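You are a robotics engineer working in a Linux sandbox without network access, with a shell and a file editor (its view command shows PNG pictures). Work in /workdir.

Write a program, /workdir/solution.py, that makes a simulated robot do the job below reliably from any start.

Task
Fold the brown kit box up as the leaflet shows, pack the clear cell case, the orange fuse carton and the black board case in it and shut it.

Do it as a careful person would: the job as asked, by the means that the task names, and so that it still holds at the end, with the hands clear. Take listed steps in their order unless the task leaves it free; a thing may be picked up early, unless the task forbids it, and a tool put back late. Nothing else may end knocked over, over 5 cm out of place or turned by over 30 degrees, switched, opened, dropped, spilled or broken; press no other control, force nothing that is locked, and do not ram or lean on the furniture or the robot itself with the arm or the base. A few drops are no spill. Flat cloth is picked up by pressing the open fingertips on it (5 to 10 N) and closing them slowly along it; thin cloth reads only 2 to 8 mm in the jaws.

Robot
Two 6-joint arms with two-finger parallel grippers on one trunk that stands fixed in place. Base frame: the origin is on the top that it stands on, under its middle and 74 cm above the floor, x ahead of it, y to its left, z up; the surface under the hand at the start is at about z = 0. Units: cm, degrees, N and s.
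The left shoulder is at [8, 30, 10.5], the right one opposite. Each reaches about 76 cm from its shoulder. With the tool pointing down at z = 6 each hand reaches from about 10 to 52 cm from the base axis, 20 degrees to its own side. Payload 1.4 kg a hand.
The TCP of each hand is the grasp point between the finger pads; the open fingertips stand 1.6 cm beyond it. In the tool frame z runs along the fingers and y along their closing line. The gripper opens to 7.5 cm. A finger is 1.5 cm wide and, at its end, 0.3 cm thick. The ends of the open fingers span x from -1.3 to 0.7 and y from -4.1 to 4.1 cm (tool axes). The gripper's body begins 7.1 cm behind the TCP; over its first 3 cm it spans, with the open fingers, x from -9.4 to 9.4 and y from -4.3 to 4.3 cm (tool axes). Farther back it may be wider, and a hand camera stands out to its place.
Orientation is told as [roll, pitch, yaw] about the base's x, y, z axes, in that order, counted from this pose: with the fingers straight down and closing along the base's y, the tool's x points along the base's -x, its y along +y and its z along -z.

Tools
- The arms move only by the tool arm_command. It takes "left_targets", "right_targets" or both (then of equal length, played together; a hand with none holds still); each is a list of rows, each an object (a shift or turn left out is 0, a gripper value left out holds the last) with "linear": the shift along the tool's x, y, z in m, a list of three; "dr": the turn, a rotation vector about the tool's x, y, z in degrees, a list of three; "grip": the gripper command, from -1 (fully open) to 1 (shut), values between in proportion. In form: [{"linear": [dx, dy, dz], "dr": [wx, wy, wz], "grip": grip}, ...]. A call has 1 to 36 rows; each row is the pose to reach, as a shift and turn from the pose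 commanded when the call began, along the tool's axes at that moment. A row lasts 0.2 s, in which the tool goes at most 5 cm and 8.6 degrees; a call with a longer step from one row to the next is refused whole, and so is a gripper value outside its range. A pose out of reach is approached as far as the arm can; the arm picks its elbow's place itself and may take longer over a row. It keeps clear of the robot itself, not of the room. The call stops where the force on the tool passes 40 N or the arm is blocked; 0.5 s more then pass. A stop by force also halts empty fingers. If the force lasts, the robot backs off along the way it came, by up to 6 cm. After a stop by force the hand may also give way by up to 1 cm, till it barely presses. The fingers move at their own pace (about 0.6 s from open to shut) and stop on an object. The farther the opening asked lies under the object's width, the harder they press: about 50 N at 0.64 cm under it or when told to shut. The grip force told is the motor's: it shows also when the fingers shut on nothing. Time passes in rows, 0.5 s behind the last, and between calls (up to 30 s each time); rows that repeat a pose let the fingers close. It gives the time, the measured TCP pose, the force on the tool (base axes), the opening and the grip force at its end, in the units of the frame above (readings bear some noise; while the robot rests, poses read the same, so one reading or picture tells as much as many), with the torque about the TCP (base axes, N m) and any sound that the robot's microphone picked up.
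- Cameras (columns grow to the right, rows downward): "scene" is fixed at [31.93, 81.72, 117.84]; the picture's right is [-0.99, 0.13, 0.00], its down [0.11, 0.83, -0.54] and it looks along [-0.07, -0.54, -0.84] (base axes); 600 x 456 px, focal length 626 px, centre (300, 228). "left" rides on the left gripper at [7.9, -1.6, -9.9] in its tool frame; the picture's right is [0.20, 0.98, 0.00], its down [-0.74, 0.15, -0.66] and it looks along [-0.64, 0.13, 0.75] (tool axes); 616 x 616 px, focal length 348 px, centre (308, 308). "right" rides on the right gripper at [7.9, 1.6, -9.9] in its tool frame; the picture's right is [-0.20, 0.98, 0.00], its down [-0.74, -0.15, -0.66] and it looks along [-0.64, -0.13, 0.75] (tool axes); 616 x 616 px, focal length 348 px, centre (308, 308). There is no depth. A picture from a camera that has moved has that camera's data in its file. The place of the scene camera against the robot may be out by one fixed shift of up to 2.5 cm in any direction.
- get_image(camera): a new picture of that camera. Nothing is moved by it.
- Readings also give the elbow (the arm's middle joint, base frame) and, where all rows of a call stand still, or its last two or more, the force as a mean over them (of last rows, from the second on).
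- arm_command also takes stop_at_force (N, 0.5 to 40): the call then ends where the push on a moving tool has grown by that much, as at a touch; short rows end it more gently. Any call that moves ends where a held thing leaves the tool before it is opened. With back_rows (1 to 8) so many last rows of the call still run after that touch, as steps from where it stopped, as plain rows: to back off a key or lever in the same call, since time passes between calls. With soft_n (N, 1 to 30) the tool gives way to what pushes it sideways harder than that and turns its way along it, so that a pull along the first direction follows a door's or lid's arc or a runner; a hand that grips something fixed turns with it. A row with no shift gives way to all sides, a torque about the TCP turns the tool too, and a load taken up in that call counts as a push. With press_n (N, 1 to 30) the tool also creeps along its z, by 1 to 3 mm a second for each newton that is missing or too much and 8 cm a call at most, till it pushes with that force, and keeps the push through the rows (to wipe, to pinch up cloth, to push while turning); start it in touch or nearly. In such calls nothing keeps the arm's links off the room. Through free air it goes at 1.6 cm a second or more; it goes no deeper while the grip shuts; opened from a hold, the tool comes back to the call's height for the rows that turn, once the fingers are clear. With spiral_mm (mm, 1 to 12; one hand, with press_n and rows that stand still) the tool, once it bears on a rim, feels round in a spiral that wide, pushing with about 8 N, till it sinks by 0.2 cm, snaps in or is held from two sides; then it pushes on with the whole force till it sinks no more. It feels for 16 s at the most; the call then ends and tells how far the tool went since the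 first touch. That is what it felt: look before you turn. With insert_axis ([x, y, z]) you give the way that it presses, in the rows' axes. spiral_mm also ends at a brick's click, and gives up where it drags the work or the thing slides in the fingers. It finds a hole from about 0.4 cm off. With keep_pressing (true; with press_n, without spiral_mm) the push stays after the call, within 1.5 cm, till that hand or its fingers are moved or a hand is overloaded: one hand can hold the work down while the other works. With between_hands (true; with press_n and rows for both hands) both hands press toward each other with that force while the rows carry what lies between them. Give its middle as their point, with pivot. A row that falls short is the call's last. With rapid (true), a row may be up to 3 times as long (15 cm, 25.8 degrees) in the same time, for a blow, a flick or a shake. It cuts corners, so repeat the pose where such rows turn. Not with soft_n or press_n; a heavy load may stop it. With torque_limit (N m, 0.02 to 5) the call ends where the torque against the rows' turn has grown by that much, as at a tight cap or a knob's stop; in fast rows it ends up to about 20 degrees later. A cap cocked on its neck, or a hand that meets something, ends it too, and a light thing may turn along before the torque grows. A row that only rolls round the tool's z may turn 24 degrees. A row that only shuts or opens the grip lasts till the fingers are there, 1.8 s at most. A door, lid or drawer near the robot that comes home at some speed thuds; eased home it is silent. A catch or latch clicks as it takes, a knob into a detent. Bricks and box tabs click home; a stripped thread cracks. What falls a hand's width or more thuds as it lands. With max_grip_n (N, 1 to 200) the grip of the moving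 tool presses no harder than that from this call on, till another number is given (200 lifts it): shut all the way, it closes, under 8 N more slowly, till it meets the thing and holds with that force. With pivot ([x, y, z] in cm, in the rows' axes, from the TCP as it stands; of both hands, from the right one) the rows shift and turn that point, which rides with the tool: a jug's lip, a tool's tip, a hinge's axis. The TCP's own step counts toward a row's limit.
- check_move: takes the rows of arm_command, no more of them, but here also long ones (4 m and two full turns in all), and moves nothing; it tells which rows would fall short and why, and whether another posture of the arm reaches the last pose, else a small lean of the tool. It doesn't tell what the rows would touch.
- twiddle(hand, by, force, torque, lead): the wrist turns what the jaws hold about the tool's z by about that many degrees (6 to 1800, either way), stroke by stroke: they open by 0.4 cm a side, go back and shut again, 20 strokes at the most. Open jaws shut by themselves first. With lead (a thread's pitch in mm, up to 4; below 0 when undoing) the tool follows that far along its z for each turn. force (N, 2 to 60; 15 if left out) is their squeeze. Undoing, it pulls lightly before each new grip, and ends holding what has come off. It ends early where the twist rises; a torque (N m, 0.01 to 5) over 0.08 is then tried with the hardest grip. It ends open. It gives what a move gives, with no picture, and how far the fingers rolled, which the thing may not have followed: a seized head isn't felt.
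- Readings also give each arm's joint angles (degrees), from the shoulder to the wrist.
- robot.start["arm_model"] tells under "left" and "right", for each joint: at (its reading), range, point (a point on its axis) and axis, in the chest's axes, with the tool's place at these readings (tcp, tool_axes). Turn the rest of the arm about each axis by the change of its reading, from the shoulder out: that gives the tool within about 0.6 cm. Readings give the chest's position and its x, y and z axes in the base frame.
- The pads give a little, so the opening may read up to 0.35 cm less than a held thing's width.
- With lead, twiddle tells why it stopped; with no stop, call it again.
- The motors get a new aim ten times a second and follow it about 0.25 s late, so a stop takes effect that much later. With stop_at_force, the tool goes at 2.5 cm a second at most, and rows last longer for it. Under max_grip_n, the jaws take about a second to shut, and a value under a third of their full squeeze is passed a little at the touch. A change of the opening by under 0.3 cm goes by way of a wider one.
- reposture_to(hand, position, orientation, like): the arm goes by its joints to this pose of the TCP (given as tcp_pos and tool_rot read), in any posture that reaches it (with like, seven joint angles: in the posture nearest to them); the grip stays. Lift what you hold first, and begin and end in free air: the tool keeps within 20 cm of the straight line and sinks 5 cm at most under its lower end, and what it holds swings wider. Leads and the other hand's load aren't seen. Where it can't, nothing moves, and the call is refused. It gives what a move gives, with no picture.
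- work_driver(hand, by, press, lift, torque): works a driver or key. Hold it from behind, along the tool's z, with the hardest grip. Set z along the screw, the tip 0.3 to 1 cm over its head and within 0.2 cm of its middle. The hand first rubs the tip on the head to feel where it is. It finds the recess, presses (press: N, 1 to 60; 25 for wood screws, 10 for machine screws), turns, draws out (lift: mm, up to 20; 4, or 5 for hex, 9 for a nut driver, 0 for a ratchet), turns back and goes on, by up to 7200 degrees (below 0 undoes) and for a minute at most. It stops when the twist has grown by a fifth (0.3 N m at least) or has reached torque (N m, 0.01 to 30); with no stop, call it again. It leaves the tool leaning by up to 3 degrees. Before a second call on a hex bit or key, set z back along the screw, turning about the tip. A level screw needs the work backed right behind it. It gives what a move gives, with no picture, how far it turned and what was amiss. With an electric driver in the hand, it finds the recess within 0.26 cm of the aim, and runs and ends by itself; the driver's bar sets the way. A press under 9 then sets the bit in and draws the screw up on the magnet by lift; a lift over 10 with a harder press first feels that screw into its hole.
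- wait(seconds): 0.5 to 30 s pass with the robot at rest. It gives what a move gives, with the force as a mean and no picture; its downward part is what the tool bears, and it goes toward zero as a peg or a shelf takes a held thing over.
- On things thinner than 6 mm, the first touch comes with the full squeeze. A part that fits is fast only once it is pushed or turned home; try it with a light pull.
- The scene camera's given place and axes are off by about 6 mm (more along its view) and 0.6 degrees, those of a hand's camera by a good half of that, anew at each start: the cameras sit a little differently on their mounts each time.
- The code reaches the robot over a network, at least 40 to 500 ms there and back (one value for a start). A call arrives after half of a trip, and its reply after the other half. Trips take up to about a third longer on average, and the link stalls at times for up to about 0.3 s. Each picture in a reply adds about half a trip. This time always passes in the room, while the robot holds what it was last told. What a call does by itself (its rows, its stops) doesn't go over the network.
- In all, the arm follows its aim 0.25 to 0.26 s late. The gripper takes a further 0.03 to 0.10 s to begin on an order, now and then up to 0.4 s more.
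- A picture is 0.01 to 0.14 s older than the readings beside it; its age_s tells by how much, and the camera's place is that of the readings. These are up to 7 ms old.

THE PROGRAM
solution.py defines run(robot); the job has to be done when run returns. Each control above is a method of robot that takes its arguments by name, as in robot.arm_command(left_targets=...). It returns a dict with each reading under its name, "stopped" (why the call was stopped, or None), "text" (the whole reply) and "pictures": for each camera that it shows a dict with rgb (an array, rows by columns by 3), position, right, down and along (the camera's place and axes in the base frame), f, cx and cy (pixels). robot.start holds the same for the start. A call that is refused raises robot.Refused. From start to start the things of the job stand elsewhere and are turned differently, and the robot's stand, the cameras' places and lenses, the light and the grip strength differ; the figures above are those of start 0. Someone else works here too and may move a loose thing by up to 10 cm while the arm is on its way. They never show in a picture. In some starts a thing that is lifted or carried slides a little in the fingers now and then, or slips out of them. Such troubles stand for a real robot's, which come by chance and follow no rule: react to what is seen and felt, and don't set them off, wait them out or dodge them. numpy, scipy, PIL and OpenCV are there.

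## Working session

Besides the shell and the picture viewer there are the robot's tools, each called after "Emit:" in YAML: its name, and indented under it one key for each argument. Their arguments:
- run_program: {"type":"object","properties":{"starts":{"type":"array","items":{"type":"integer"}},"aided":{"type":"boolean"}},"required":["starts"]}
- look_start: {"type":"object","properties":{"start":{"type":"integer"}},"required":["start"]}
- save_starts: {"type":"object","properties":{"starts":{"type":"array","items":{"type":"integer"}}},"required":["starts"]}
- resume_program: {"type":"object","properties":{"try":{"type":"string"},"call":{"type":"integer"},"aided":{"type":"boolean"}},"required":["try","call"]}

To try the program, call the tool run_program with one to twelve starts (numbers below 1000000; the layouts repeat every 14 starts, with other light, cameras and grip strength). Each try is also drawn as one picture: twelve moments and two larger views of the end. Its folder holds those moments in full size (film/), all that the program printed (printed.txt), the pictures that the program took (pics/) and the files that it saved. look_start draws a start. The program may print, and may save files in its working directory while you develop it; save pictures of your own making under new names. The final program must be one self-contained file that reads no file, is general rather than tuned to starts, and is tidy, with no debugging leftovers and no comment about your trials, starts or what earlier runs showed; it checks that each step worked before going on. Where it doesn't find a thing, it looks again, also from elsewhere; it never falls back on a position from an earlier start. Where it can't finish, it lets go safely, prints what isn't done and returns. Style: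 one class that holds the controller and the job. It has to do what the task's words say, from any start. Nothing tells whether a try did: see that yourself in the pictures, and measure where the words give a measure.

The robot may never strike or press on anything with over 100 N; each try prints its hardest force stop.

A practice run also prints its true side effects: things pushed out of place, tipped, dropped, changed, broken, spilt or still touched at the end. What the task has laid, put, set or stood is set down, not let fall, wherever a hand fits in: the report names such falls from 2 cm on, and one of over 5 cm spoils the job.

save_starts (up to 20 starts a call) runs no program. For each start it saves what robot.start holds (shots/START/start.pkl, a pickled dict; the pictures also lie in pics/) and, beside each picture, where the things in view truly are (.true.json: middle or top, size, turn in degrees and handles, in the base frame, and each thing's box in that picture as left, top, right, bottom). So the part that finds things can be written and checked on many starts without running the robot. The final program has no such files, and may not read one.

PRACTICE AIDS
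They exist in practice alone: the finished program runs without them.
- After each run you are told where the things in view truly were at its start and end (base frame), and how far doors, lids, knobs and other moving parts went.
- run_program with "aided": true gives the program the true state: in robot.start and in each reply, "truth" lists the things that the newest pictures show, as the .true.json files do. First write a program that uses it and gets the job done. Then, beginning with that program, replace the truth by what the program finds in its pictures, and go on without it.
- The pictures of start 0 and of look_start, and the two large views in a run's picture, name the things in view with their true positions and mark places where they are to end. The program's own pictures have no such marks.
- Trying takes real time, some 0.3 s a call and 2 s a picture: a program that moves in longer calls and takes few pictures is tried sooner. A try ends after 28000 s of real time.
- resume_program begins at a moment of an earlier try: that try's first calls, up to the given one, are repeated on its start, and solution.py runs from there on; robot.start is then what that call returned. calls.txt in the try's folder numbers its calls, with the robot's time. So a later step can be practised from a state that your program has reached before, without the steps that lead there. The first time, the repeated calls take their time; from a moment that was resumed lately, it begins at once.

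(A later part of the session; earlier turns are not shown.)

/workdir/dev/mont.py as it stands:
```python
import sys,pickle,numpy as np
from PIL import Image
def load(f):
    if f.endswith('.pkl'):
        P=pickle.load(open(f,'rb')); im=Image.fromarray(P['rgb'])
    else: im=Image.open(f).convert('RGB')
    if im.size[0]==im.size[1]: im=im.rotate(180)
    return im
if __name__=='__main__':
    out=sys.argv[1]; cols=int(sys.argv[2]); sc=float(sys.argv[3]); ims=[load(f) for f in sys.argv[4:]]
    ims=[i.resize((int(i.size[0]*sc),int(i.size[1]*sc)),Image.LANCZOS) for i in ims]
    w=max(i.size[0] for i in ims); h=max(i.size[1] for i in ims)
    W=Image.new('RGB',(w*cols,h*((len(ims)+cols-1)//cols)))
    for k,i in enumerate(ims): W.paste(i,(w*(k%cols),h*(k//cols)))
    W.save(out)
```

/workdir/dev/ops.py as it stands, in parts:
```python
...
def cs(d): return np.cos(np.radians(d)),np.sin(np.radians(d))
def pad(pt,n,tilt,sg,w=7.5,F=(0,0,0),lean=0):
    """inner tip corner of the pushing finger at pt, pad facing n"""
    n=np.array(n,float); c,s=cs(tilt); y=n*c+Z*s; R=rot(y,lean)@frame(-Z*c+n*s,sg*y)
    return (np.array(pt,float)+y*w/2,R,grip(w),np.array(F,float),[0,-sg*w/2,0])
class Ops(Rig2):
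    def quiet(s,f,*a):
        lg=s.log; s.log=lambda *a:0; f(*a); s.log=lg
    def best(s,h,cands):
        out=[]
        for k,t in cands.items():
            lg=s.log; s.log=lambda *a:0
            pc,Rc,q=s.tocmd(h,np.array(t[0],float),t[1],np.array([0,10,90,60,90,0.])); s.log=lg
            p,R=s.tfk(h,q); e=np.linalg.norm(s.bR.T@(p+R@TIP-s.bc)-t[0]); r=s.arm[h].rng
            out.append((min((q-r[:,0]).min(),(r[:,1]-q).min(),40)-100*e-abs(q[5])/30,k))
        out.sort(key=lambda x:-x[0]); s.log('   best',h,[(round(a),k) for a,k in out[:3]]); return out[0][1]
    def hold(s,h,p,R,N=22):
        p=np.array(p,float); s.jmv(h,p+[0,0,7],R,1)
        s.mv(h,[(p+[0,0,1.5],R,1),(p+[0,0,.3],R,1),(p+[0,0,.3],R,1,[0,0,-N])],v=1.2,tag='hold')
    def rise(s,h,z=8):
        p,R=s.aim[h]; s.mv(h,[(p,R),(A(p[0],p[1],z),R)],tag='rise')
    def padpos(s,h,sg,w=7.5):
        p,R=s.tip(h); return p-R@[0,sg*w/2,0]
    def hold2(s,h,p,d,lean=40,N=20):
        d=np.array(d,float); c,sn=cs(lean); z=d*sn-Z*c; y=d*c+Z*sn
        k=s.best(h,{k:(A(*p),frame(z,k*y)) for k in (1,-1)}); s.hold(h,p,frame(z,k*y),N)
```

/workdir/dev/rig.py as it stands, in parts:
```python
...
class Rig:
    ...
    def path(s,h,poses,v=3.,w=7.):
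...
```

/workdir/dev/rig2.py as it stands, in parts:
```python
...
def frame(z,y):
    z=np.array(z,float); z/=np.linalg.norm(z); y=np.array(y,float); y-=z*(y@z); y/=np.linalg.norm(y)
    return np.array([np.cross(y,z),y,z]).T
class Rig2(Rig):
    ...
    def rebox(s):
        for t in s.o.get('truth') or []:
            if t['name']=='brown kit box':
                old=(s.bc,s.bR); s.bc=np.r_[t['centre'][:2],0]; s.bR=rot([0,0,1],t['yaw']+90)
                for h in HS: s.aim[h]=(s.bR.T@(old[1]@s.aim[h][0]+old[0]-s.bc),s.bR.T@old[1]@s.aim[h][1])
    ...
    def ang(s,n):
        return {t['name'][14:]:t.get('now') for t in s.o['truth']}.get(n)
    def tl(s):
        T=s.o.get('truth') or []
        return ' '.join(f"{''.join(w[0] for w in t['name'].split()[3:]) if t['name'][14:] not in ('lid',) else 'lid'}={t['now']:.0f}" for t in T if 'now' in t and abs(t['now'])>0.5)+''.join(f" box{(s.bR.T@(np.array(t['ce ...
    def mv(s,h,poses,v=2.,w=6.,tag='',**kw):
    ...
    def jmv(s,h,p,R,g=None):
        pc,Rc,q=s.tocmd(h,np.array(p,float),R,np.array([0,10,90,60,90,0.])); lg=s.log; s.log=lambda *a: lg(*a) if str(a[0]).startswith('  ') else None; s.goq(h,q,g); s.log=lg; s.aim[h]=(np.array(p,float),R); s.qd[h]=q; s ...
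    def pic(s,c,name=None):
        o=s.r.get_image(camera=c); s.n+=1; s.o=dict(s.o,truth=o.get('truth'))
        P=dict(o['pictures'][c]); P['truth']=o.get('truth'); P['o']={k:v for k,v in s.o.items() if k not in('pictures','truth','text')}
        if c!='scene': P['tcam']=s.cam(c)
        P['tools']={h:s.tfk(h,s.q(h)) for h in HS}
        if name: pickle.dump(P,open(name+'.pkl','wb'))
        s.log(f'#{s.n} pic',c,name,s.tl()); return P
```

```bash
cd /workdir; d=$(ls -d runs/* | tail -1); cut -c1-150 $d/log.txt
```

```text
   best left [(38, 1), (1, -1)]
#6 hold l tip[-5.18 -3.78 -0.57] err[-0.2 -0.8 -0.9] F[ 1.2  0.8 19.3] w0.0 |  box[-0.   0.   0.2] 0 0
#7 pic left None  box[-0.   0.   0.2] 0 0
   best right [(26, 1), (-290, -1)]
#9 down r tip[-8.28  9.7   0.16] err[-0.1  0.  -0. ] F[ 1.1 -0.1  9.1] w7.5 |  box[0.  0.  0.2] 0 0
#10 in r tip[-8.02  8.56  0.34] err[ 0.2 -0.5  0.1] F[-0.4  7.5  0.4] w7.5 |  box[0.  0.  0.2] 0 0
#11 up15 r tip[-8.08  8.52  0.73] err[ 0.1 -0.5 -0.5] F[-0.5  7.8 -2.5] w7.5 | lfe=2 ls=4 box[0.  0.  0.2] 0 0
     pad [-8.09 12.26  0.45]
#12 up25 r tip[-7.17  4.35  1.77] err[ 1.  -4.4 -0.1] F[-0.4  0.6 -2.9] w7.5 | lfe=1 ls=1 box[0.  0.  0.2] 0 0
     pad [-7.13  8.02  0.98]
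#13 up35 r tip[-7.03  3.94  1.96] err[ 1.2 -4.5 -0.4] F[ 5.2 -0.1 -2.8] w7.5 | lfe=1 ls=1 box[0.  0.  0.2] 0 0
     pad [-6.94  7.6   1.13]
#14 off r tip[-8.31 10.35  0.77] err[-0.1 -0.2  0.1] F[ 1.1 -0.8  2.4] w7.5 | lfe=1 ls=1 box[0.  0.  0.2] 0 0
```

```bash
cd /workdir
cat > solution.py <<'E'
import sys; sys.path.insert(0,'/workdir/dev')
from ops import *
def run(robot):
    g=Ops(robot); B=g.bR.T
    g.quiet(g.goj,'left',[28,30,18],[0,-15,0]); g.quiet(g.goj,'right',[28,-30,16],[0,-10,0],-1); g.quiet(g.goj,'left',[26,14,14],[0,0,-30],1)
    g.hold2('left',[-1,-4,0],[0,1,0],40,24)
    g.quiet(g.pic,'left'); h='right'; n=A(0,-1,0); sg=1; name='left side'; lg=g.log
    V=[('pad',5,10,8,0,0),('pad',5,6,8,0,0),('pad',5,14,8,0,0),('pad',10,10,8,0,0),('pad',5,10,8,25,0),('pad',5,10,8,-25,0),('pad',5,10,15,0,0),('pad',5,10,8,0,25),('pad',5,10,8,0,-25),('front',-5,10,8,0,0),('front',5,10,8,0,0),('front',-15,10,8,0,0)]
    res={v:[] for v in V}
    for rep in range(3):
      for v in V:
        mode,tilt,N,dn,lean,yaw=v
        g.log=lambda *a: lg(v,*[str(x)[:150] for x in a]) if str(a[0]).startswith('  ') else 0
        g.rebox()
        def P(y,z,F=(0,0,0)):
            if mode=='pad': return pad(A(-1,y,z),rot(Z,yaw)@n,tilt,sg,7.5,F,lean)
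            c,s=cs(tilt); x=n*c+Z*s; zz=-Z*c+n*s; R=frame(zz,np.cross(zz,x)); return (A(-1,y,z)-0.7*x,R,1,np.array(F,float))
        g.jmv(h,*P(14.3,4)[:3]); a0=g.ang(name)
        g.mv(h,[P(13.9,.7),P(13.7,0,-dn*Z)],v=1.5)
        g.mv(h,[P(13.03,0,N*n-dn*Z),P(13.03,0,N*n-dn*Z),P(13.03,0,N*n),P(12.9,1.15,N*n+1.5*Z)],v=.6); a1=g.ang(name)
        if a1>3: g.o=g.r.wait(seconds=2)
        res[v].append(f'{a0:.1f}>{a1:.1f}>{g.ang(name):.1f}')
        g.mv(h,[P(13,1.15),P(14,1.15),P(14,3)])
        if g.ang(name)>0.5:
            g.mv(h,[P(12.3,1),P(12.3,.3,-8*Z),P(12.3,3)])
    for v in V: lg(v,*res[v])
E
```

```text
(no output)
```

Emit:
run_program:
  starts: [9]
  aided: true

```text
start 9: the program ran to its end; ended at 420 s after 189 calls; force stops 1, the hardest at 41 N; side effects: kit cells on the floor; kit box is still touched; picture: runs/016_start9/film.png
truly, at the start (base frame, cm): brown kit box middle [20.9, -14.1, 0.2], turned 139.0 degrees; clear cell case middle [0.9, -11.5, 1.2], turned 148.0 degrees; brown kit box inside top [20.8, -14.3, 0.3], turned 139.0 degrees; orange fuse carton middle [20.2, 21.5, 1.4], turned -114.0 degrees; black board case middle [10.8, -47.2, 1.1], turned 38.0 degrees; parts bin middle [53.5, 35.0, 6.3], turned -90.0 degrees; brown kit box left side middle [29.2, -21.5, 0.2], turned to 0.0 degrees (shut 90.0, open 0.0); brown kit box left front ear middle [34.8, -15.1, 0.2], turned to 0.0 degrees (shut 90.0, open 0.0); brown kit box left back ear middle [23.7, -27.7, 0.2], turned to 0.0 degrees (shut 90.0, open 0.0); leaflet middle [54.7, -15.6, 13.3], turned -85.0 degrees; brown kit box left lid wing middle [17.6, -33.2, 0.2], turned to 0.0 degrees (shut 90.0, open 0.0); brown kit box front wall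 middle [26.4, -7.8, 0.2], turned to -0.0 degrees (shut 90.0, open 0.0); brown kit box back wall middle [15.3, -20.4, 0.2], turned to -0.0 degrees (shut 90.0, open 0.0); brown kit box wall top middle [27.9, -6.1, 0.2], turned to -0.0 degrees (shut 90.0, open 0.0); brown kit box inner wall middle [29.4, -4.4, 0.2], turned to 0.0 degrees (shut 90.0, open 0.0); brown kit box lid middle [10.2, -26.3, 0.2], turned to -0.0 degrees (shut 90.0, open 0.0)
truly, at the end (base frame, cm): brown kit box middle [9.5, -7.1, 0.2], turned 147.0 degrees; clear cell case middle [-6.0, -9.3, -72.8], turned 33.0 degrees; brown kit box inside top [9.4, -7.2, 0.3], turned 147.0 degrees; orange fuse carton middle [20.2, 21.5, 1.4], turned -114.0 degrees; black board case middle [10.8, -47.2, 1.1], turned 38.0 degrees; brown kit box left side middle [18.7, -13.2, 0.5], turned to 10.7 degrees (shut 90.0, open 0.0); brown kit box left front ear middle [23.4, -6.1, 0.5], turned to 0.3 degrees (shut 90.0, open 0.0); brown kit box front wall middle [14.1, -0.1, 0.2], turned to 0.1 degrees (shut 90.0, open 0.0); brown kit box left back ear middle [14.2, -20.1, 0.5], turned to 0.7 degrees (shut 90.0, open 0.0); brown kit box wall top middle [15.3, 1.8, 0.2], turned to -0.0 degrees (shut 90.0, open 0.0); brown kit box back wall middle [4.9, -14.1, 0.2], turned to 0.0 degrees (shut 90.0, open 0.0); brown kit box inner wall middle [16.6, 3.7, 0.2], turned to -0.0 degrees (shut 90.0, open 0.0); brown kit box left lid wing middle [8.9, -26.4, 0.2], turned to 0.3 degrees (shut 90.0, open 0.0); brown kit box right side middle [0.2, -1.0, 0.2], turned to 0.4 degrees (shut 90.0, open 0.0); brown kit box right front ear middle [4.9, 6.1, 0.2], turned to 0.2 degrees (shut 90.0, open 0.0); brown kit box lid middle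 [0.6, -20.7, 0.2], turned to -0.0 degrees (shut 90.0, open 0.0)
truly, parts that move: brown kit box left side turns from 90 (shut) to 0 (open) degrees: 0 at the start, -0.2 to 30.4 on the way, 10.7 at the end; brown kit box left front ear turns from 90 (shut) to 0 (open) degrees: 0 at the start, 0 to 0.4 on the way, 0.3 at the end; brown kit box left back ear turns from 90 (shut) to 0 (open) degrees: 0 at the start, 0 to 1 on the way, 0.7 at the end; brown kit box left lid wing turns from 90 (shut) to 0 (open) degrees: 0 at the start, 0 to 0.3 on the way, 0.3 at the end; brown kit box front wall turns from 90 (shut) to 0 (open) degrees: -0 at the start, -0 to 0.2 on the way, 0.1 at the end; brown kit box back wall turns from 90 (shut) to 0 (open) degrees: -0 at the start, -0 to 0.2 on the way, 0 at the end; brown kit box wall top turns from 90 (shut) to 0 (open) degrees: -0 at the start, -0 to -0 on the way, -0 at the end; brown kit box inner wall turns from 90 (shut) to 0 (open) degrees: 0 at the start, 0 to 0 on the way, -0 at the end
```

```bash
cd /workdir; d=$(ls -d runs/* | tail -1); cut -c1-150 $d/log.txt | uniq | tail -24
```

```text
('pad', 5, 10, 8, 25, 0)      None ['right hand out of reach, approached as far as the arm can: row 10 (row 10: joint 4 at its end (1 is at the should
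('pad', 5, 10, 8, 25, 0)    IK fail right [ 29.57 -19.71   5.77] [ 27.24  33.47  86.49  88.    92.99 -18.69] 0.5268364999540701
('pad', 5, 10, 8, -25, 0)      None ["right hand out of reach, approached as far as the arm can: row 4 (row 4: the arm would meet the robot's body; sh
('pad', 5, 10, 15, 0, 0)      stopped in row 8 (right hand): the force on the tool passed its limit at 41 N (the readings are from after the stop); th
('pad', 5, 10, 15, 0, 0)      None ['stops so far: 1, the hardest at 41 N']
('pad', 5, 10, 8, 0, 25)      None ['stops so far: 1, the hardest at 41 N']
('pad', 5, 10, 8, 0, -25)      None ['stops so far: 1, the hardest at 41 N']
('front', -5, 10, 8, 0, 0)      None ['stops so far: 1, the hardest at 41 N']
('front', 5, 10, 8, 0, 0)      None ['stops so far: 1, the hardest at 41 N']
('front', -15, 10, 8, 0, 0)      None ['stops so far: 1, the hardest at 41 N']
('front', -15, 10, 8, 0, 0)      None ['heard: thud, thud', 'stops so far: 1, the hardest at 41 N']
('front', -15, 10, 8, 0, 0)      None ['stops so far: 1, the hardest at 41 N']
('pad', 5, 10, 8, 0, 0) 0.0>12.5>12.7 0.0>0.0>0.0 6.6>25.6>27.0
('pad', 5, 6, 8, 0, 0) 0.0>0.0>0.0 0.0>0.0>0.0 6.9>24.2>24.5
('pad', 5, 14, 8, 0, 0) 0.0>13.3>13.5 0.0>0.0>0.0 6.8>30.0>30.4
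('pad', 10, 10, 8, 0, 0) 0.0>0.0>0.0 0.0>0.0>0.0 7.5>28.2>28.5
('pad', 5, 10, 8, 25, 0) 0.0>0.4>0.4 0.0>0.0>0.0 7.4>19.7>20.2
('pad', 5, 10, 8, -25, 0) 0.0>0.1>0.1 0.0>10.1>10.3 7.2>7.2>7.1
('pad', 5, 10, 15, 0, 0) 0.1>0.0>0.0 0.3>15.5>15.8 13.0>15.0>15.6
('pad', 5, 10, 8, 0, 25) 0.0>0.0>0.0 1.3>1.3>1.3 11.1>6.1>6.1
('pad', 5, 10, 8, 0, -25) 0.0>0.0>0.0 1.4>17.7>18.0 6.1>5.8>5.8
('front', -5, 10, 8, 0, 0) 0.0>0.0>0.0 3.9>21.2>21.5 5.8>19.4>21.8
('front', 5, 10, 8, 0, 0) 0.0>0.0>0.0 5.8>22.6>22.9 8.8>26.2>28.6
('front', -15, 10, 8, 0, 0) 0.0>0.0>0.0 6.0>24.0>24.3 10.8>10.7>10.7
```

```bash
cd /workdir; d=$(ls -d runs/* | tail -1); cut -c1-250 $d/log.txt | uniq | head -6; ls $d/film; python3 dev/mont.py pics/a.png 3 0.7 $(ls $d/film/*.* | sed -n '2p;3p;4p;6p;8p;11p')
```

```text
   best left [(38, 1), (-17, -1)]
     None ["left hand out of reach, approached as far as the arm can: row 14 (row 14: the arm would meet the robot's body; short by 0.7 cm and 2.0 degrees)"]
#5 hold l tip[-1.23 -4.93 -0.79] err[-0.2 -0.9 -1.1] F[ 0.4  0.6 21.2] w0.0 |  box[-0.   0.   0.2] 0 0
('pad', 5, 10, 8, 25, 0)    IK fail right [ 29.87 -19.75   5.77] [ 27.26  33.89  85.83  88.    93.42 -19.58] 0.6161142830115898
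('pad', 5, 10, 8, 25, 0)      None ['right hand out of reach, approached as far as the arm can: row 10 (row 10: joint 4 at its end (1 is at the shoulder); short by 0.6 cm and 0.0 degree
('pad', 5, 10, 8, 25, 0)      None ['right hand out of reach, approached as far as the arm can: row 1 (row 1: joint 4 at its end (1 is at the shoulder); short by 1.1 cm and 1.0 degrees)
00_0s.png
01_27s.png
02_47s.png
03_72s.png
04_97s.png
05_129s.png
06_155s.png
07_195s.png
08_244s.png
09_301s.png
10_353s.png
11_420s.png
```

View /workdir/pics/a.png

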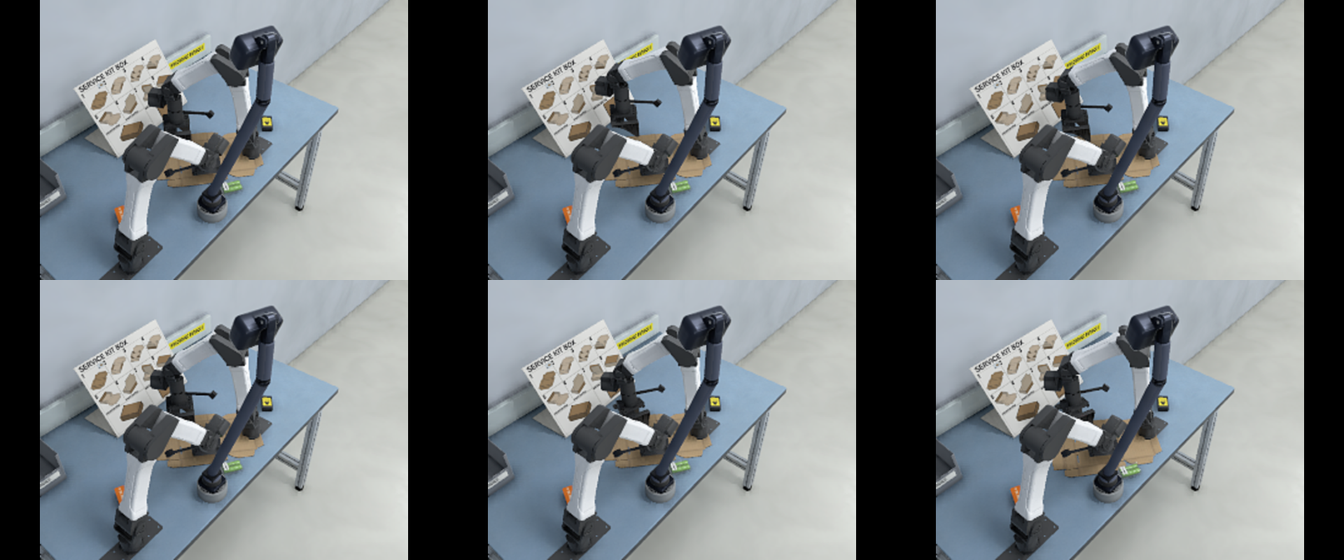

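```bash
cd /workdir
cat > solution.py <<'E'
import sys; sys.path.insert(0,'/workdir/dev')
from ops import *
def run(robot):
    g=Ops(robot); B=g.bR.T
    g.quiet(g.goj,'left',[28,30,18],[0,-15,0]); g.quiet(g.goj,'right',[28,-30,16],[0,-10,0],-1); g.quiet(g.goj,'left',[26,14,14],[0,0,-30],1)
    g.hold('left',[0,-4,0],B@rpy([0,-30,-65]),24)
    g.quiet(g.pic,'left'); h='right'; n=A(0,-1,0); sg=1; name='left side'; lg=g.log
    V=[(5,10,8),(5,10,3),(5,14,8),(5,14,3),(3,10,8),(8,10,8),(16,10,8),(5,6,5),(5,10,8),(5,18,8)]
    for v in V:
        tilt,N,dn=v
        g.log=lambda *a: lg(v,*[str(x)[:100] for x in a]) if str(a[0]).startswith('  ') else 0
        g.rebox()
        P=lambda y,z,F=(0,0,0): pad(A(0,y,z),n,tilt,sg,7.5,F)
        g.jmv(h,*P(14.3,4)[:3]); out=[]
        def rec():
            p=g.padpos(h,sg); F=g.F(h)@g.bR; out.append(f"[{p[0]*10:.0f},{(p[1]-12.5)*10:.0f},{p[2]*10:.1f} {g.ang(name):.1f}° {F[0]:.0f},{F[1]:.0f},{F[2]:.0f}]"); return p[1]<11.5
        g.mv(h,[P(13.9,.7),P(13.7,0,-dn*Z)],v=1.5)
        g.mv(h,[P(13.03,0,N*n-dn*Z)],v=.6); rec()
        for z,f in ((0,0),(.2,.5),(.4,1),(.6,1.5),(.9,1.5)):
            g.mv(h,[P(13.0,z,N*n+f*Z)],v=.6)
            if rec(): break
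        lg(v,*out)
        g.mv(h,[P(13,.9),P(14,1.15),P(14,3)])
E
```

```text
(no output)
```

Emit:
run_program:
  starts: [9]
  aided: true

```text
start 9: the program ran to its end; ended at 128 s after 96 calls; force stops 0; side effects: kit box is still touched; picture: runs/017_start9/film.png
truly, at the start (base frame, cm): brown kit box middle [20.9, -14.1, 0.2], turned 139.0 degrees; clear cell case middle [0.9, -11.5, 1.2], turned 148.0 degrees; brown kit box inside top [20.8, -14.3, 0.3], turned 139.0 degrees; orange fuse carton middle [20.2, 21.5, 1.4], turned -114.0 degrees; black board case middle [10.8, -47.2, 1.1], turned 38.0 degrees; parts bin middle [53.5, 35.0, 6.3], turned -90.0 degrees; brown kit box left side middle [29.2, -21.5, 0.2], turned to 0.0 degrees (shut 90.0, open 0.0); brown kit box left front ear middle [34.8, -15.1, 0.2], turned to 0.0 degrees (shut 90.0, open 0.0); brown kit box left back ear middle [23.7, -27.7, 0.2], turned to 0.0 degrees (shut 90.0, open 0.0); leaflet middle [54.7, -15.6, 13.3], turned -85.0 degrees; brown kit box left lid wing middle [17.6, -33.2, 0.2], turned to 0.0 degrees (shut 90.0, open 0.0); brown kit box front wall middle [26.4, -7.8, 0.2], turned to -0.0 degrees (shut 90.0, open 0.0); brown kit box back wall middle [15.3, -20.4, 0.2], turned to -0.0 degrees (shut 90.0, open 0.0); brown kit box wall top middle [27.9, -6.1, 0.2], turned to -0.0 degrees (shut 90.0, open 0.0); brown kit box inner wall middle [29.4, -4.4, 0.2], turned to 0.0 degrees (shut 90.0, open 0.0); brown kit box lid middle [10.2, -26.3, 0.2], turned to -0.0 degrees (shut 90.0, open 0.0)
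truly, at the end (base frame, cm): brown kit box middle [20.2, -13.6, 0.2], turned 138.0 degrees; clear cell case middle [0.9, -11.5, 1.2], turned 148.0 degrees; brown kit box inside top [20.1, -13.7, 0.3], turned 138.0 degrees; orange fuse carton middle [20.2, 21.5, 1.4], turned -114.0 degrees; black board case middle [10.8, -47.2, 1.1], turned 38.0 degrees; brown kit box left side middle [28.5, -21.0, 0.2], turned to 0.3 degrees (shut 90.0, open 0.0); brown kit box right side middle [12.0, -6.2, 0.2], turned to 0.3 degrees (shut 90.0, open 0.0); brown kit box left back ear middle [22.9, -27.2, 0.2], turned to 0.1 degrees (shut 90.0, open 0.0); brown kit box front wall middle [25.8, -7.4, 0.2], turned to 0.1 degrees (shut 90.0, open 0.0); brown kit box left front ear middle [34.1, -14.7, 0.2], turned to 0.0 degrees (shut 90.0, open 0.0); brown kit box back wall middle [14.6, -19.8, 0.2], turned to 0.2 degrees (shut 90.0, open 0.0); brown kit box right front ear middle [17.7, 0.1, 0.2], turned to 0.1 degrees (shut 90.0, open 0.0); brown kit box right back ear middle [6.4, -12.4, 0.2], turned to 0.4 degrees (shut 90.0, open 0.0); brown kit box wall top middle [27.4, -5.7, 0.2], turned to -0.0 degrees (shut 90.0, open 0.0); brown kit box inner wall middle [28.9, -4.0, 0.2], turned to -0.0 degrees (shut 90.0, open 0.0); brown kit box left lid wing middle [16.7, -32.6, 0.2], turned to -0.0 degrees (shut 90.0, open 0.0)
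truly, parts that move: brown kit box left side turns from 90 (shut) to 0 (open) degrees: 0 at the start, 0 to 10.6 on the way, 0.3 at the end; brown kit box left front ear turns from 90 (shut) to 0 (open) degrees: 0 at the start, 0 to 0 on the way, 0 at the end; brown kit box left back ear turns from 90 (shut) to 0 (open) degrees: 0 at the start, 0 to 0.1 on the way, 0.1 at the end; brown kit box left lid wing turns from 90 (shut) to 0 (open) degrees: 0 at the start, 0 to 0 on the way, -0 at the end; brown kit box front wall turns from 90 (shut) to 0 (open) degrees: -0 at the start, -0 to 0.1 on the way, 0.1 at the end; brown kit box back wall turns from 90 (shut) to 0 (open) degrees: -0 at the start, -0 to 0.2 on the way, 0.2 at the end; brown kit box wall top turns from 90 (shut) to 0 (open) degrees: -0 at the start, -0 to -0 on the way, -0 at the end; brown kit box inner wall turns from 90 (shut) to 0 (open) degrees: 0 at the start, 0 to 0 on the way, -0 at the end
```

```bash
cd /workdir; d=$(ls -d runs/* | tail -1); cut -c1-220 $d/log.txt | uniq | tail -24
```

```text
#5 hold l tip[-0.24 -5.06 -0.61] err[-0.2 -1.1 -0.9] F[ 0.4  1.8 23.8] w0.0 |  box[-0.   0.   0.2] 0 0
(5, 10, 8) [2,-1,0.1 0.0° -3,12,8] [2,-0,-0.2 0.1° -4,10,1] [2,0,0.6 0.4° -1,11,-3] [2,0,1.9 2.4° 0,10,-4] [2,-0,3.7 5.1° -0,11,-4] [2,-0,6.3 9.1° -2,10,-6]
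(5, 10, 3) [2,-0,-0.1 0.4° 0,11,3] [2,0,0.2 0.7° 0,11,0] [2,0,0.6 0.8° 1,10,-2] [2,0,1.5 2.1° 0,10,-3] [2,-0,3.4 5.5° -0,10,-4] [2,-0,6.0 8.9° 0,10,-4]
(5, 14, 8) [2,-1,-0.1 0.1° -3,15,9] [2,-1,0.1 0.2° -1,15,0] [2,-1,1.4 1.6° 2,11,-3] [2,-1,2.8 3.9° -1,15,-2] [2,-1,4.5 6.4° -0,14,-4] [2,-2,7.6 10.6° 1,13,-4]
(5, 14, 3) [3,-2,0.0 0.3° -4,18,3] [3,-2,0.1 0.3° -2,15,1] [3,-2,0.2 0.4° -0,14,-3] [3,-1,1.4 1.7° -0,12,-3] [4,-2,4.3 6.2° 0,13,-5] [3,-2,6.9 9.7° 1,14,-4]
(3, 10, 8) [1,-0,-0.4 0.3° -4,13,8] [1,0,-0.0 0.7° 1,10,0] [1,0,0.4 0.9° 0,10,-4] [1,0,1.7 2.5° 0,8,-4] [1,0,3.8 5.4° -0,9,-4] [1,-0,5.5 8.4° 1,7,-5]
(8, 10, 8) [0,-0,0.2 0.5° -3,12,7] [0,-0,0.3 0.6° -2,12,0] [-0,-0,1.1 1.3° 1,9,-4] [0,0,3.3 4.6° -2,13,-4] [0,-0,5.1 6.8° -0,11,-5] [0,-0,7.4 9.9° 0,10,-4]
(16, 10, 8) [-2,-0,0.9 0.1° 0,9,7] [-2,0,1.3 0.1° -1,10,1] [-2,-0,2.3 1.6° -0,10,-3] [-2,-0,3.7 3.7° 0,10,-3] [-2,-0,5.9 6.4° 1,10,-4] [13,-40,18.0 0.3° -3,2,-1]
(5, 6, 5) [0,0,-0.1 0.3° -3,9,5] [0,0,0.0 0.4° -4,9,0] [0,0,0.7 1.2° 1,6,-4] [0,0,2.0 3.1° 1,5,-4] [0,0,3.7 5.4° -0,6,-4] [6,-11,8.5 0.4° -0,2,-3]
(5, 10, 8) [-0,-1,-0.1 0.4° -3,10,7] [-0,-1,-0.1 0.4° -1,11,0] [-0,-1,0.4 0.5° -2,10,-3] [-0,-1,2.5 3.5° 1,9,-4] [-0,-0,4.3 6.1° 4,9,-4] [-0,-1,6.0 8.8° -1,8,-4]
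(5, 18, 8) [2,-2,0.0 0.5° -1,22,5] [2,-5,0.3 0.4° -2,17,1] [3,-6,0.4 0.4° -1,16,-3] [3,-6,1.8 2.4° -3,17,-3] [4,-6,3.6 5.3° -1,15,-3] [3,-7,7.0 10.1° -1,15,-4]
```

```bash
cd /workdir
cat >> dev/ops.py <<'E'
    def side(g,h,o,sy,X=0,N=16,test=False):
        name=('left' if sy>0 else 'right')+' side'; n=A(0,-sy,0); H=A(X,9.15*sy,.15); L=3.88
        def arc(a,r,dz=0): c,s=cs(a); return H-n*c*r+Z*(s*r+dz)
        def rad(a): c,s=cs(a); return -n*c+Z*s
        def tan(a): c,s=cs(a); return n*s+Z*c
        sg=g.best(h,{k:pad(arc(0,L),n,4,k) for k in (1,-1)})
        P=lambda pt,F=(0,0,0),t=4: pad(pt,n,t,sg,7.5,F)
        g.jmv(h,*P(arc(0,L+1.2,7))[:3]); hp,hR=g.aim[o]; F0=g.Fd[o].copy()
        g.mv(h,[P(arc(0,L+.8,.5)),P(arc(0,L+.6,-.15),-6*Z)],v=1.5,tag='down')
        g.mv((h,o),[[P(arc(0,L,-.15),N*n-6*Z)],[(hp,hR,1,F0-6*n)]],v=.5,tag='in')
        g.mv(h,[P(arc(0,L,-.15),N*n)]+[P(arc(a,L,-.12),-N*rad(a)+min(2,a*.13)*tan(a)) for a in (5,10,15,22,30)],v=.1,tag='up')
        g.mv((h,o),[[P(arc(30,L,-.1)),P(arc(30,L+1.2,-.1)),P(arc(0,L+1,.2))],[(hp,hR,1,F0)]],v=1.5,tag='off')
        a0=g.ang(name)
        if a0<3: return False
        g.mv(h,[P(arc(0,L+.3,.1)),P(arc(a0,L)*[1,1,0]+.2*Z,7*n),P(arc(45,L,-.9),4*n)],v=.3,tag='s2'); g.log('     pad',g.padpos(h,sg))
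        for a in (60,75,90,100,110,120) if test else (60,90,108):
            g.mv(h,[P(arc(a,2.9)-tan(a)*.15,2*tan(a))],v=.7,tag=f'push{a}'); g.log('     pad',g.padpos(h,sg))
            if test:
                g.mv(h,[P(arc(a-35,3.1)-tan(a)*.15)],v=1,tag='back')
                if g.ang(name)>87: break
        g.mv(h,[P(arc(60,4))]); g.rise(h); return True
E
cat > solution.py <<'E'
import sys; sys.path.insert(0,'/workdir/dev')
from ops import *
def run(robot):
    g=Ops(robot); B=g.bR.T
    g.quiet(g.goj,'left',[28,30,18],[0,-15,0]); g.quiet(g.goj,'right',[28,-30,16],[0,-10,0],-1); g.quiet(g.goj,'left',[26,14,14],[0,0,-30],1)
    g.hold('left',[-1,-5,0],B@rpy([0,-30,-65]),27)
    g.pic('left'); g.rebox()
    if not g.side('right','left',1,-1,test=True): return
    g.pic('right','p9'); g.pic('left','p9l')
    g.o=g.r.wait(seconds=10); g.log(g.tl())
    g.o=g.r.wait(seconds=30); g.log(g.tl())
E
```

```text
(no output)
```

Emit:
run_program:
  starts: [9]
  aided: true

```text
start 9: the program ran to its end; ended at 29 s after 11 calls; force stops 0; side effects: kit box is still touched; picture: runs/018_start9/film.png
truly, at the start (base frame, cm): brown kit box middle [20.9, -14.1, 0.2], turned 139.0 degrees; clear cell case middle [0.9, -11.5, 1.2], turned 148.0 degrees; brown kit box inside top [20.8, -14.3, 0.3], turned 139.0 degrees; orange fuse carton middle [20.2, 21.5, 1.4], turned -114.0 degrees; black board case middle [10.8, -47.2, 1.1], turned 38.0 degrees; parts bin middle [53.5, 35.0, 6.3], turned -90.0 degrees; brown kit box left side middle [29.2, -21.5, 0.2], turned to 0.0 degrees (shut 90.0, open 0.0); brown kit box left front ear middle [34.8, -15.1, 0.2], turned to 0.0 degrees (shut 90.0, open 0.0); brown kit box left back ear middle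 [23.7, -27.7, 0.2], turned to 0.0 degrees (shut 90.0, open 0.0); leaflet middle [54.7, -15.6, 13.3], turned -85.0 degrees; brown kit box left lid wing middle [17.6, -33.2, 0.2], turned to 0.0 degrees (shut 90.0, open 0.0); brown kit box front wall middle [26.4, -7.8, 0.2], turned to -0.0 degrees (shut 90.0, open 0.0); brown kit box back wall middle [15.3, -20.4, 0.2], turned to -0.0 degrees (shut 90.0, open 0.0); brown kit box wall top middle [27.9, -6.1, 0.2], turned to -0.0 degrees (shut 90.0, open 0.0); brown kit box inner wall middle [29.4, -4.4, 0.2], turned to 0.0 degrees (shut 90.0, open 0.0); brown kit box lid middle [10.2, -26.3, 0.2], turned to -0.0 degrees (shut 90.0, open 0.0)
truly, at the end (base frame, cm): brown kit box middle [20.8, -14.1, 0.2], turned 139.0 degrees; clear cell case middle [0.9, -11.5, 1.2], turned 148.0 degrees; brown kit box inside top [20.7, -14.2, 0.3], turned 139.0 degrees; orange fuse carton middle [20.2, 21.5, 1.4], turned -114.0 degrees; black board case middle [10.8, -47.2, 1.1], turned 38.0 degrees; brown kit box left side middle [29.2, -21.4, 0.2], turned to 0.0 degrees (shut 90.0, open 0.0); brown kit box right side middle [12.5, -6.8, 0.2], turned to 0.1 degrees (shut 90.0, open 0.0); brown kit box left front ear middle [34.8, -15.0, 0.2], turned to 0.0 degrees (shut 90.0, open 0.0); brown kit box right front ear middle [18.1, -0.4, 0.2], turned to 0.0 degrees (shut 90.0, open 0.0); brown kit box front wall middle [26.4, -7.8, 0.2], turned to 0.0 degrees (shut 90.0, open 0.0); brown kit box left back ear middle [23.7, -27.6, 0.2], turned to 0.1 degrees (shut 90.0, open 0.0); brown kit box wall top middle [27.9, -6.1, 0.2], turned to -0.0 degrees (shut 90.0, open 0.0); brown kit box right back ear middle [7.0, -13.0, 0.2],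 turned to 0.1 degrees (shut 90.0, open 0.0); brown kit box back wall middle [15.3, -20.4, 0.2], turned to 0.1 degrees (shut 90.0, open 0.0); brown kit box inner wall middle [29.4, -4.4, 0.2], turned to -0.0 degrees (shut 90.0, open 0.0); brown kit box left lid wing middle [17.6, -33.2, 0.2], turned to -0.0 degrees (shut 90.0, open 0.0)
truly, parts that move: brown kit box left side turns from 90 (shut) to 0 (open) degrees: 0 at the start, 0 to 11.1 on the way, 0 at the end; brown kit box left front ear turns from 90 (shut) to 0 (open) degrees: 0 at the start, 0 to 0 on the way, 0 at the end; brown kit box left back ear turns from 90 (shut) to 0 (open) degrees: 0 at the start, 0 to 0.1 on the way, 0.1 at the end; brown kit box left lid wing turns from 90 (shut) to 0 (open) degrees: 0 at the start, 0 to 0 on the way, -0 at the end; brown kit box front wall turns from 90 (shut) to 0 (open) degrees: -0 at the start, -0 to -0 on the way, 0 at the end; brown kit box back wall turns from 90 (shut) to 0 (open) degrees: -0 at the start, -0 to 0.1 on the way, 0.1 at the end; brown kit box wall top turns from 90 (shut) to 0 (open) degrees: -0 at the start, -0 to -0 on the way, -0 at the end; brown kit box inner wall turns from 90 (shut) to 0 (open) degrees: 0 at the start, 0 to 0 on the way, -0 at the end
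```

```bash
cd /workdir; d=$(ls -d runs/* | tail -1); cut -c1-170 $d/log.txt | uniq | tail -40
```

```text
#5 hold l tip[-1.26 -6.21 -0.71] err[-0.3 -1.2 -1. ] F[-2.7 -3.3 26. ] w0.0 |  box[-0.   0.   0.2] 0 0
#6 pic left None  box[-0.   0.   0.2] 0 0
   best right [(30, 1), (-225, -1)]
#8 down r tip[-0.98  9.89  0.19] err[ 0.  -0.  -0.1] F[0.3 3.7 8.1] w7.5 |  box[0.  0.  0.2] 0 0
#9 in r tip[-0.72  8.59  0.35] err[ 0.3 -0.7  0.1] F[ 0.8 15.4  5.3] w7.51 |  box[0.  0.  0.2] 0 0
#9 in l tip[-1.48 -5.84 -0.56] err[-0.5 -0.8 -0.9] F[-1.4 -6.1 27.1] w0.0 |  box[0.  0.  0.2] 0 0
#10 up r tip[-0.71  8.53  1.16] err[ 0.3 -0.2 -1.1] F[ 0.7 17.3 -2.9] w7.51 | ls=11 box[ 0.1 -0.1  0.2] 0 0
#11 off r tip[-1.03 10.06  0.61] err[-0.  -0.2 -0. ] F[-1.3 -1.4  2.6] w7.5 |  box[ 0.1 -0.1  0.2] 0 0
#11 off l tip[-1.39 -6.18 -0.71] err[-0.4 -1.2 -1. ] F[ 0.2 -1.3 26.7] w0.0 |  box[ 0.1 -0.1  0.2] 0 0
```

```bash
cd /workdir
sed -i 's/min(2,a\*.13)\*tan(a)/(1.2+min(4.5,a*.3))*tan(a)/; s/,2\*tan(a))\],v=.7/,5*tan(a))],v=.7/; s/+.2\*Z,7\*n),P(arc(45,L,-.9),4\*n)/+.2*Z,9*n),P(arc(45,L,-.9),6*n+2*Z)/' dev/ops.py
```

```text
(no output)
```

Emit:
run_program:
  starts: [9]
  aided: true

```text
start 9: the program ran to its end; ended at 92 s after 30 calls; force stops 0; side effects: kit box is still touched; picture: runs/019_start9/film.png
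truly, at the start (base frame, cm): brown kit box middle [20.9, -14.1, 0.2], turned 139.0 degrees; clear cell case middle [0.9, -11.5, 1.2], turned 148.0 degrees; brown kit box inside top [20.8, -14.3, 0.3], turned 139.0 degrees; orange fuse carton middle [20.2, 21.5, 1.4], turned -114.0 degrees; black board case middle [10.8, -47.2, 1.1], turned 38.0 degrees; parts bin middle [53.5, 35.0, 6.3], turned -90.0 degrees; brown kit box left side middle [29.2, -21.5, 0.2], turned to 0.0 degrees (shut 90.0, open 0.0); brown kit box left front ear middle [34.8, -15.1, 0.2], turned to 0.0 degrees (shut 90.0, open 0.0); brown kit box left back ear middle [23.7, -27.7, 0.2], turned to 0.0 degrees (shut 90.0, open 0.0); leaflet middle [54.7, -15.6, 13.3], turned -85.0 degrees; brown kit box left lid wing middle [17.6, -33.2, 0.2], turned to 0.0 degrees (shut 90.0, open 0.0); brown kit box front wall middle [26.4, -7.8, 0.2], turned to -0.0 degrees (shut 90.0, open 0.0); brown kit box back wall middle [15.3, -20.4, 0.2], turned to -0.0 degrees (shut 90.0, open 0.0); brown kit box wall top middle [27.9, -6.1, 0.2], turned to -0.0 degrees (shut 90.0, open 0.0); brown kit box inner wall middle [29.4, -4.4, 0.2], turned to 0.0 degrees (shut 90.0, open 0.0); brown kit box lid middle [10.2, -26.3, 0.2], turned to -0.0 degrees (shut 90.0, open 0.0)
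truly, at the end (base frame, cm): brown kit box middle [20.8, -14.1, 0.2], turned 139.0 degrees; clear cell case middle [0.9, -11.5, 1.2], turned 148.0 degrees; brown kit box inside top [20.7, -14.2, 0.3], turned 139.0 degrees; orange fuse carton middle [20.2, 21.5, 1.4], turned -114.0 degrees; black board case middle [10.8, -47.2, 1.1], turned 38.0 degrees; brown kit box right side middle [12.5, -6.7, 0.2], turned to 0.1 degrees (shut 90.0, open 0.0); brown kit box right front ear middle [18.1, -0.4, 0.2], turned to 0.0 degrees (shut 90.0, open 0.0); brown kit box left side middle [29.0, -21.3, 1.1], turned to 28.4 degrees (shut 90.0, open 0.0); brown kit box front wall middle [26.4, -7.8, 0.2], turned to 0.0 degrees (shut 90.0, open 0.0); brown kit box wall top middle [27.9, -6.1, 0.2], turned to -0.0 degrees (shut 90.0, open 0.0); brown kit box right back ear middle [7.0, -13.0, 0.2], turned to 0.1 degrees (shut 90.0, open 0.0); brown kit box back wall middle [15.3, -20.4, 0.2], turned to 0.1 degrees (shut 90.0, open 0.0); brown kit box left front ear middle [34.6, -14.9, 1.1], turned to -0.0 degrees (shut 90.0, open 0.0); brown kit box inner wall middle [29.4, -4.4, 0.2], turned to -0.0 degrees (shut 90.0, open 0.0); brown kit box left back ear middle [23.5, -27.5, 1.1], turned to 0.0 degrees (shut 90.0, open 0.0); brown kit box right lid wing middle [2.3, -19.8, 0.2], turned to 0.0 degrees (shut 90.0, open 0.0)
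truly, parts that move: brown kit box left side turns from 90 (shut) to 0 (open) degrees: 0 at the start, 0 to 62 on the way, 28.4 at the end; brown kit box left front ear turns from 90 (shut) to 0 (open) degrees: 0 at the start, 0 to 0 on the way, -0 at the end; brown kit box left back ear turns from 90 (shut) to 0 (open) degrees: 0 at the start, 0 to 0 on the way, 0 at the end; brown kit box left lid wing turns from 90 (shut) to 0 (open) degrees: 0 at the start, 0 to 0 on the way, -0 at the end; brown kit box front wall turns from 90 (shut) to 0 (open) degrees: -0 at the start, -0 to -0 on the way, 0 at the end; brown kit box back wall turns from 90 (shut) to 0 (open) degrees: -0 at the start, -0 to 0.1 on the way, 0.1 at the end; brown kit box wall top turns from 90 (shut) to 0 (open) degrees: -0 at the start, -0 to -0 on the way, -0 at the end; brown kit box inner wall turns from 90 (shut) to 0 (open) degrees: 0 at the start, 0 to 0 on the way, -0 at the end
```

```bash
cd /workdir; d=$(ls -d runs/* | tail -1); cut -c1-170 $d/log.txt | uniq | tail -n +7
```

```text
#10 up r tip[-0.75  8.31  1.88] err[ 0.2 -0.5 -0.4] F[ 1.4 17.6 -1.1] w7.51 | ls=22 box[ 0.1 -0.1  0.2] 0 0
#11 off r tip[-0.99 10.09  0.56] err[ 0.  -0.2 -0.1] F[-4.   0.8  2.5] w7.5 | ls=5 box[ 0.1 -0.1  0.2] 0 0
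#11 off l tip[-1.36 -6.2  -0.68] err[-0.4 -1.2 -1. ] F[-0.  -1.5 26.6] w0.0 | ls=5 box[ 0.1 -0.1  0.2] 0 0
#12 s2 r tip[-0.79  8.23  2.1 ] err[ 0.2  0.1 -0.2] F[-1.9  9.  -3.9] w7.5 | ls=32 box[ 0.1 -0.1  0.2] 0 0
     pad [-0.8  11.97  1.82]
#13 push60 r tip[-0.81  7.49  3.02] err[0.2 0.5 0.2] F[ 0.6  6.2 -3.1] w7.5 | ls=50 box[ 0.1 -0.1  0.2] 0 0
     pad [-0.81 11.24  2.84]
#14 back r tip[-0.95  8.7   1.65] err[0.  0.4 0. ] F[ 0.8 -1.5  1.2] w7.5 | ls=26 box[ 0.1 -0.1  0.2] 0 0
#15 push75 r tip[-0.84  6.83  3.48] err[0.2 0.5 0.3] F[ 1.   6.6 -2.3] w7.5 | ls=62 box[ 0.1 -0.1  0.2] 0 0
     pad [-0.85 10.58  3.32]
#16 back r tip[-0.97  8.46  2.33] err[ 0.   0.5 -0. ] F[-0.4  1.7  0.3] w7.5 | ls=28 box[ 0.1 -0.1  0.2] 0 0
#17 push90 r tip[-0.43  4.63  3.15] err[ 0.6 -0.9 -0.2] F[-0.7  5.6 -1.1] w7.44 | ls=28 box[ 0.1 -0.1  0.2] 0 0
     pad [-0.4   8.35  2.67]
#18 back r tip[-0.91  7.08  2.81] err[ 0.1 -0.3 -0.1] F[ 1.8 -2.1  0.5] w7.47 | ls=28 box[ 0.1 -0.1  0.2] 0 0
#19 push100 r tip[-0.73  4.69  3.11] err[ 0.3 -0.4 -0.2] F[-3.4 11.6  1.3] w7.42 | ls=28 box[ 0.1 -0.1  0.2] 0 0
     pad [-0.7   8.41  2.68]
#20 back r tip[-0.88  6.65  3.06] err[ 0.1 -0.2 -0.2] F[ 2.2 -0.6 -0.6] w7.49 | ls=28 box[ 0.1 -0.1  0.2] 0 0
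#21 push110 r tip[-0.96  4.81  3.2 ] err[0.  0.2 0. ] F[-2.4 14.8  3.4] w7.43 | ls=28 box[ 0.1 -0.1  0.2] 0 0
     pad [-0.98  8.54  2.86]
#22 back r tip[-0.88  6.29  3.16] err[ 0.1 -0.1 -0.3] F[ 3.5 -2.7  0.1] w7.49 | ls=28 box[ 0.1 -0.1  0.2] 0 0
#23 push120 r tip[-1.    4.85  3.13] err[-0.   0.8  0.1] F[ 0.8 14.1  5.1] w7.36 | ls=28 box[ 0.1 -0.1  0.2] 0 0
     pad [-1.03  8.59  2.83]
#24 back r tip[-0.75  5.63  3.29] err[ 0.2 -0.2 -0.3] F[ 2.3 -2.5  0.4] w7.49 | ls=28 box[ 0.1 -0.1  0.2] 0 0
#25  r tip[-0.63  7.17  3.64] err[ 0.4 -0.2 -0.2] F[ 4.7 -3.  -2. ] w7.49 | ls=28 box[ 0.1 -0.1  0.2] 0 0
#26 rise r tip[-0.89  7.31  7.85] err[ 0.1 -0.1 -0.1] F[ 1.1 -0.8 -2.4] w7.49 | ls=28 box[ 0.1 -0.1  0.2] 0 0
#27 pic right p9 ls=28 box[ 0.1 -0.1  0.2] 0 0
#28 pic left p9l ls=28 box[ 0.1 -0.1  0.2] 0 0
ls=28 box[ 0.1 -0.1  0.2] 0 0
```

```bash
cd /workdir
python3 - <<'E'
s=open('/workdir/dev/ops.py').read()
i=s.index("        if a0<3: return False")
s=s[:i]+'''        return a0>3
    def fold(g,h,sy,X,angles,w=3.,hold=(),T=6):
        name=('left' if sy>0 else 'right')+' side'; n=A(0,-sy,0); H=A(X,9.15*sy,.15); L=3.88
        def tan(a): c,s=cs(a); return n*s+Z*c
        def arc(a,r): c,s=cs(a); return H-n*c*r+Z*s*r-.15*tan(a)
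        def tip(a): return arc(a,2.8) if a>=88 else A(X,arc(a,L)[1],max(.2,arc(a,L)[2]-1.1))
        sg=g.best(h,{k:pad(arc(0,L),n,4,k) for k in (1,-1)})
        P=lambda pt,F=(0,0,0),t=8: pad(pt,n,t,sg,w,F)
        for a1,t in zip(angles,hold):
            a0=g.ang(name); As=list(np.arange(a0+8,a1,8))+[a1]
            g.mv(h,[P(tip(a0)-n*1.2)]+[P(tip(a)+.4*n,T*n+2*Z if a<60 else T*tan(a)) for a in As],v=.4,tag=f'push{a1}')
            if t: g.o=g.r.wait(seconds=t); g.log('   held',t,g.tl())
            g.mv(h,[P(tip(a)-n*.3) for a in np.arange(a1-15,max(a0,a1*.4)-10,-15)]+[P(tip(max(a0,a1*.4)-10)-n*1.5)],v=1,tag='back')
'''
open('/workdir/dev/ops.py','w').write(s)
E
cat > solution.py <<'E'
import sys; sys.path.insert(0,'/workdir/dev')
from ops import *
def run(robot):
    g=Ops(robot); B=g.bR.T
    g.quiet(g.goj,'left',[28,30,18],[0,-15,0]); g.quiet(g.goj,'right',[28,-30,16],[0,-10,0],-1); g.quiet(g.goj,'left',[26,14,14],[0,0,-30],1)
    g.hold('left',[-1,-5,0],B@rpy([0,-30,-65]),27)
    g.pic('left'); g.rebox()
    for k in range(3):
        if g.side('right','left',1,-1): break
    else: return
    g.fold('right',1,-1,(50,50,70,90,90,110,130,130,150,170),hold=(0,10,0,0,10,0,0,20,0,0))
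    g.rise('right')
    g.o=g.r.wait(seconds=10); g.log(g.tl())
    g.o=g.r.wait(seconds=30); g.log(g.tl())
E
```

```text
(no output)
```

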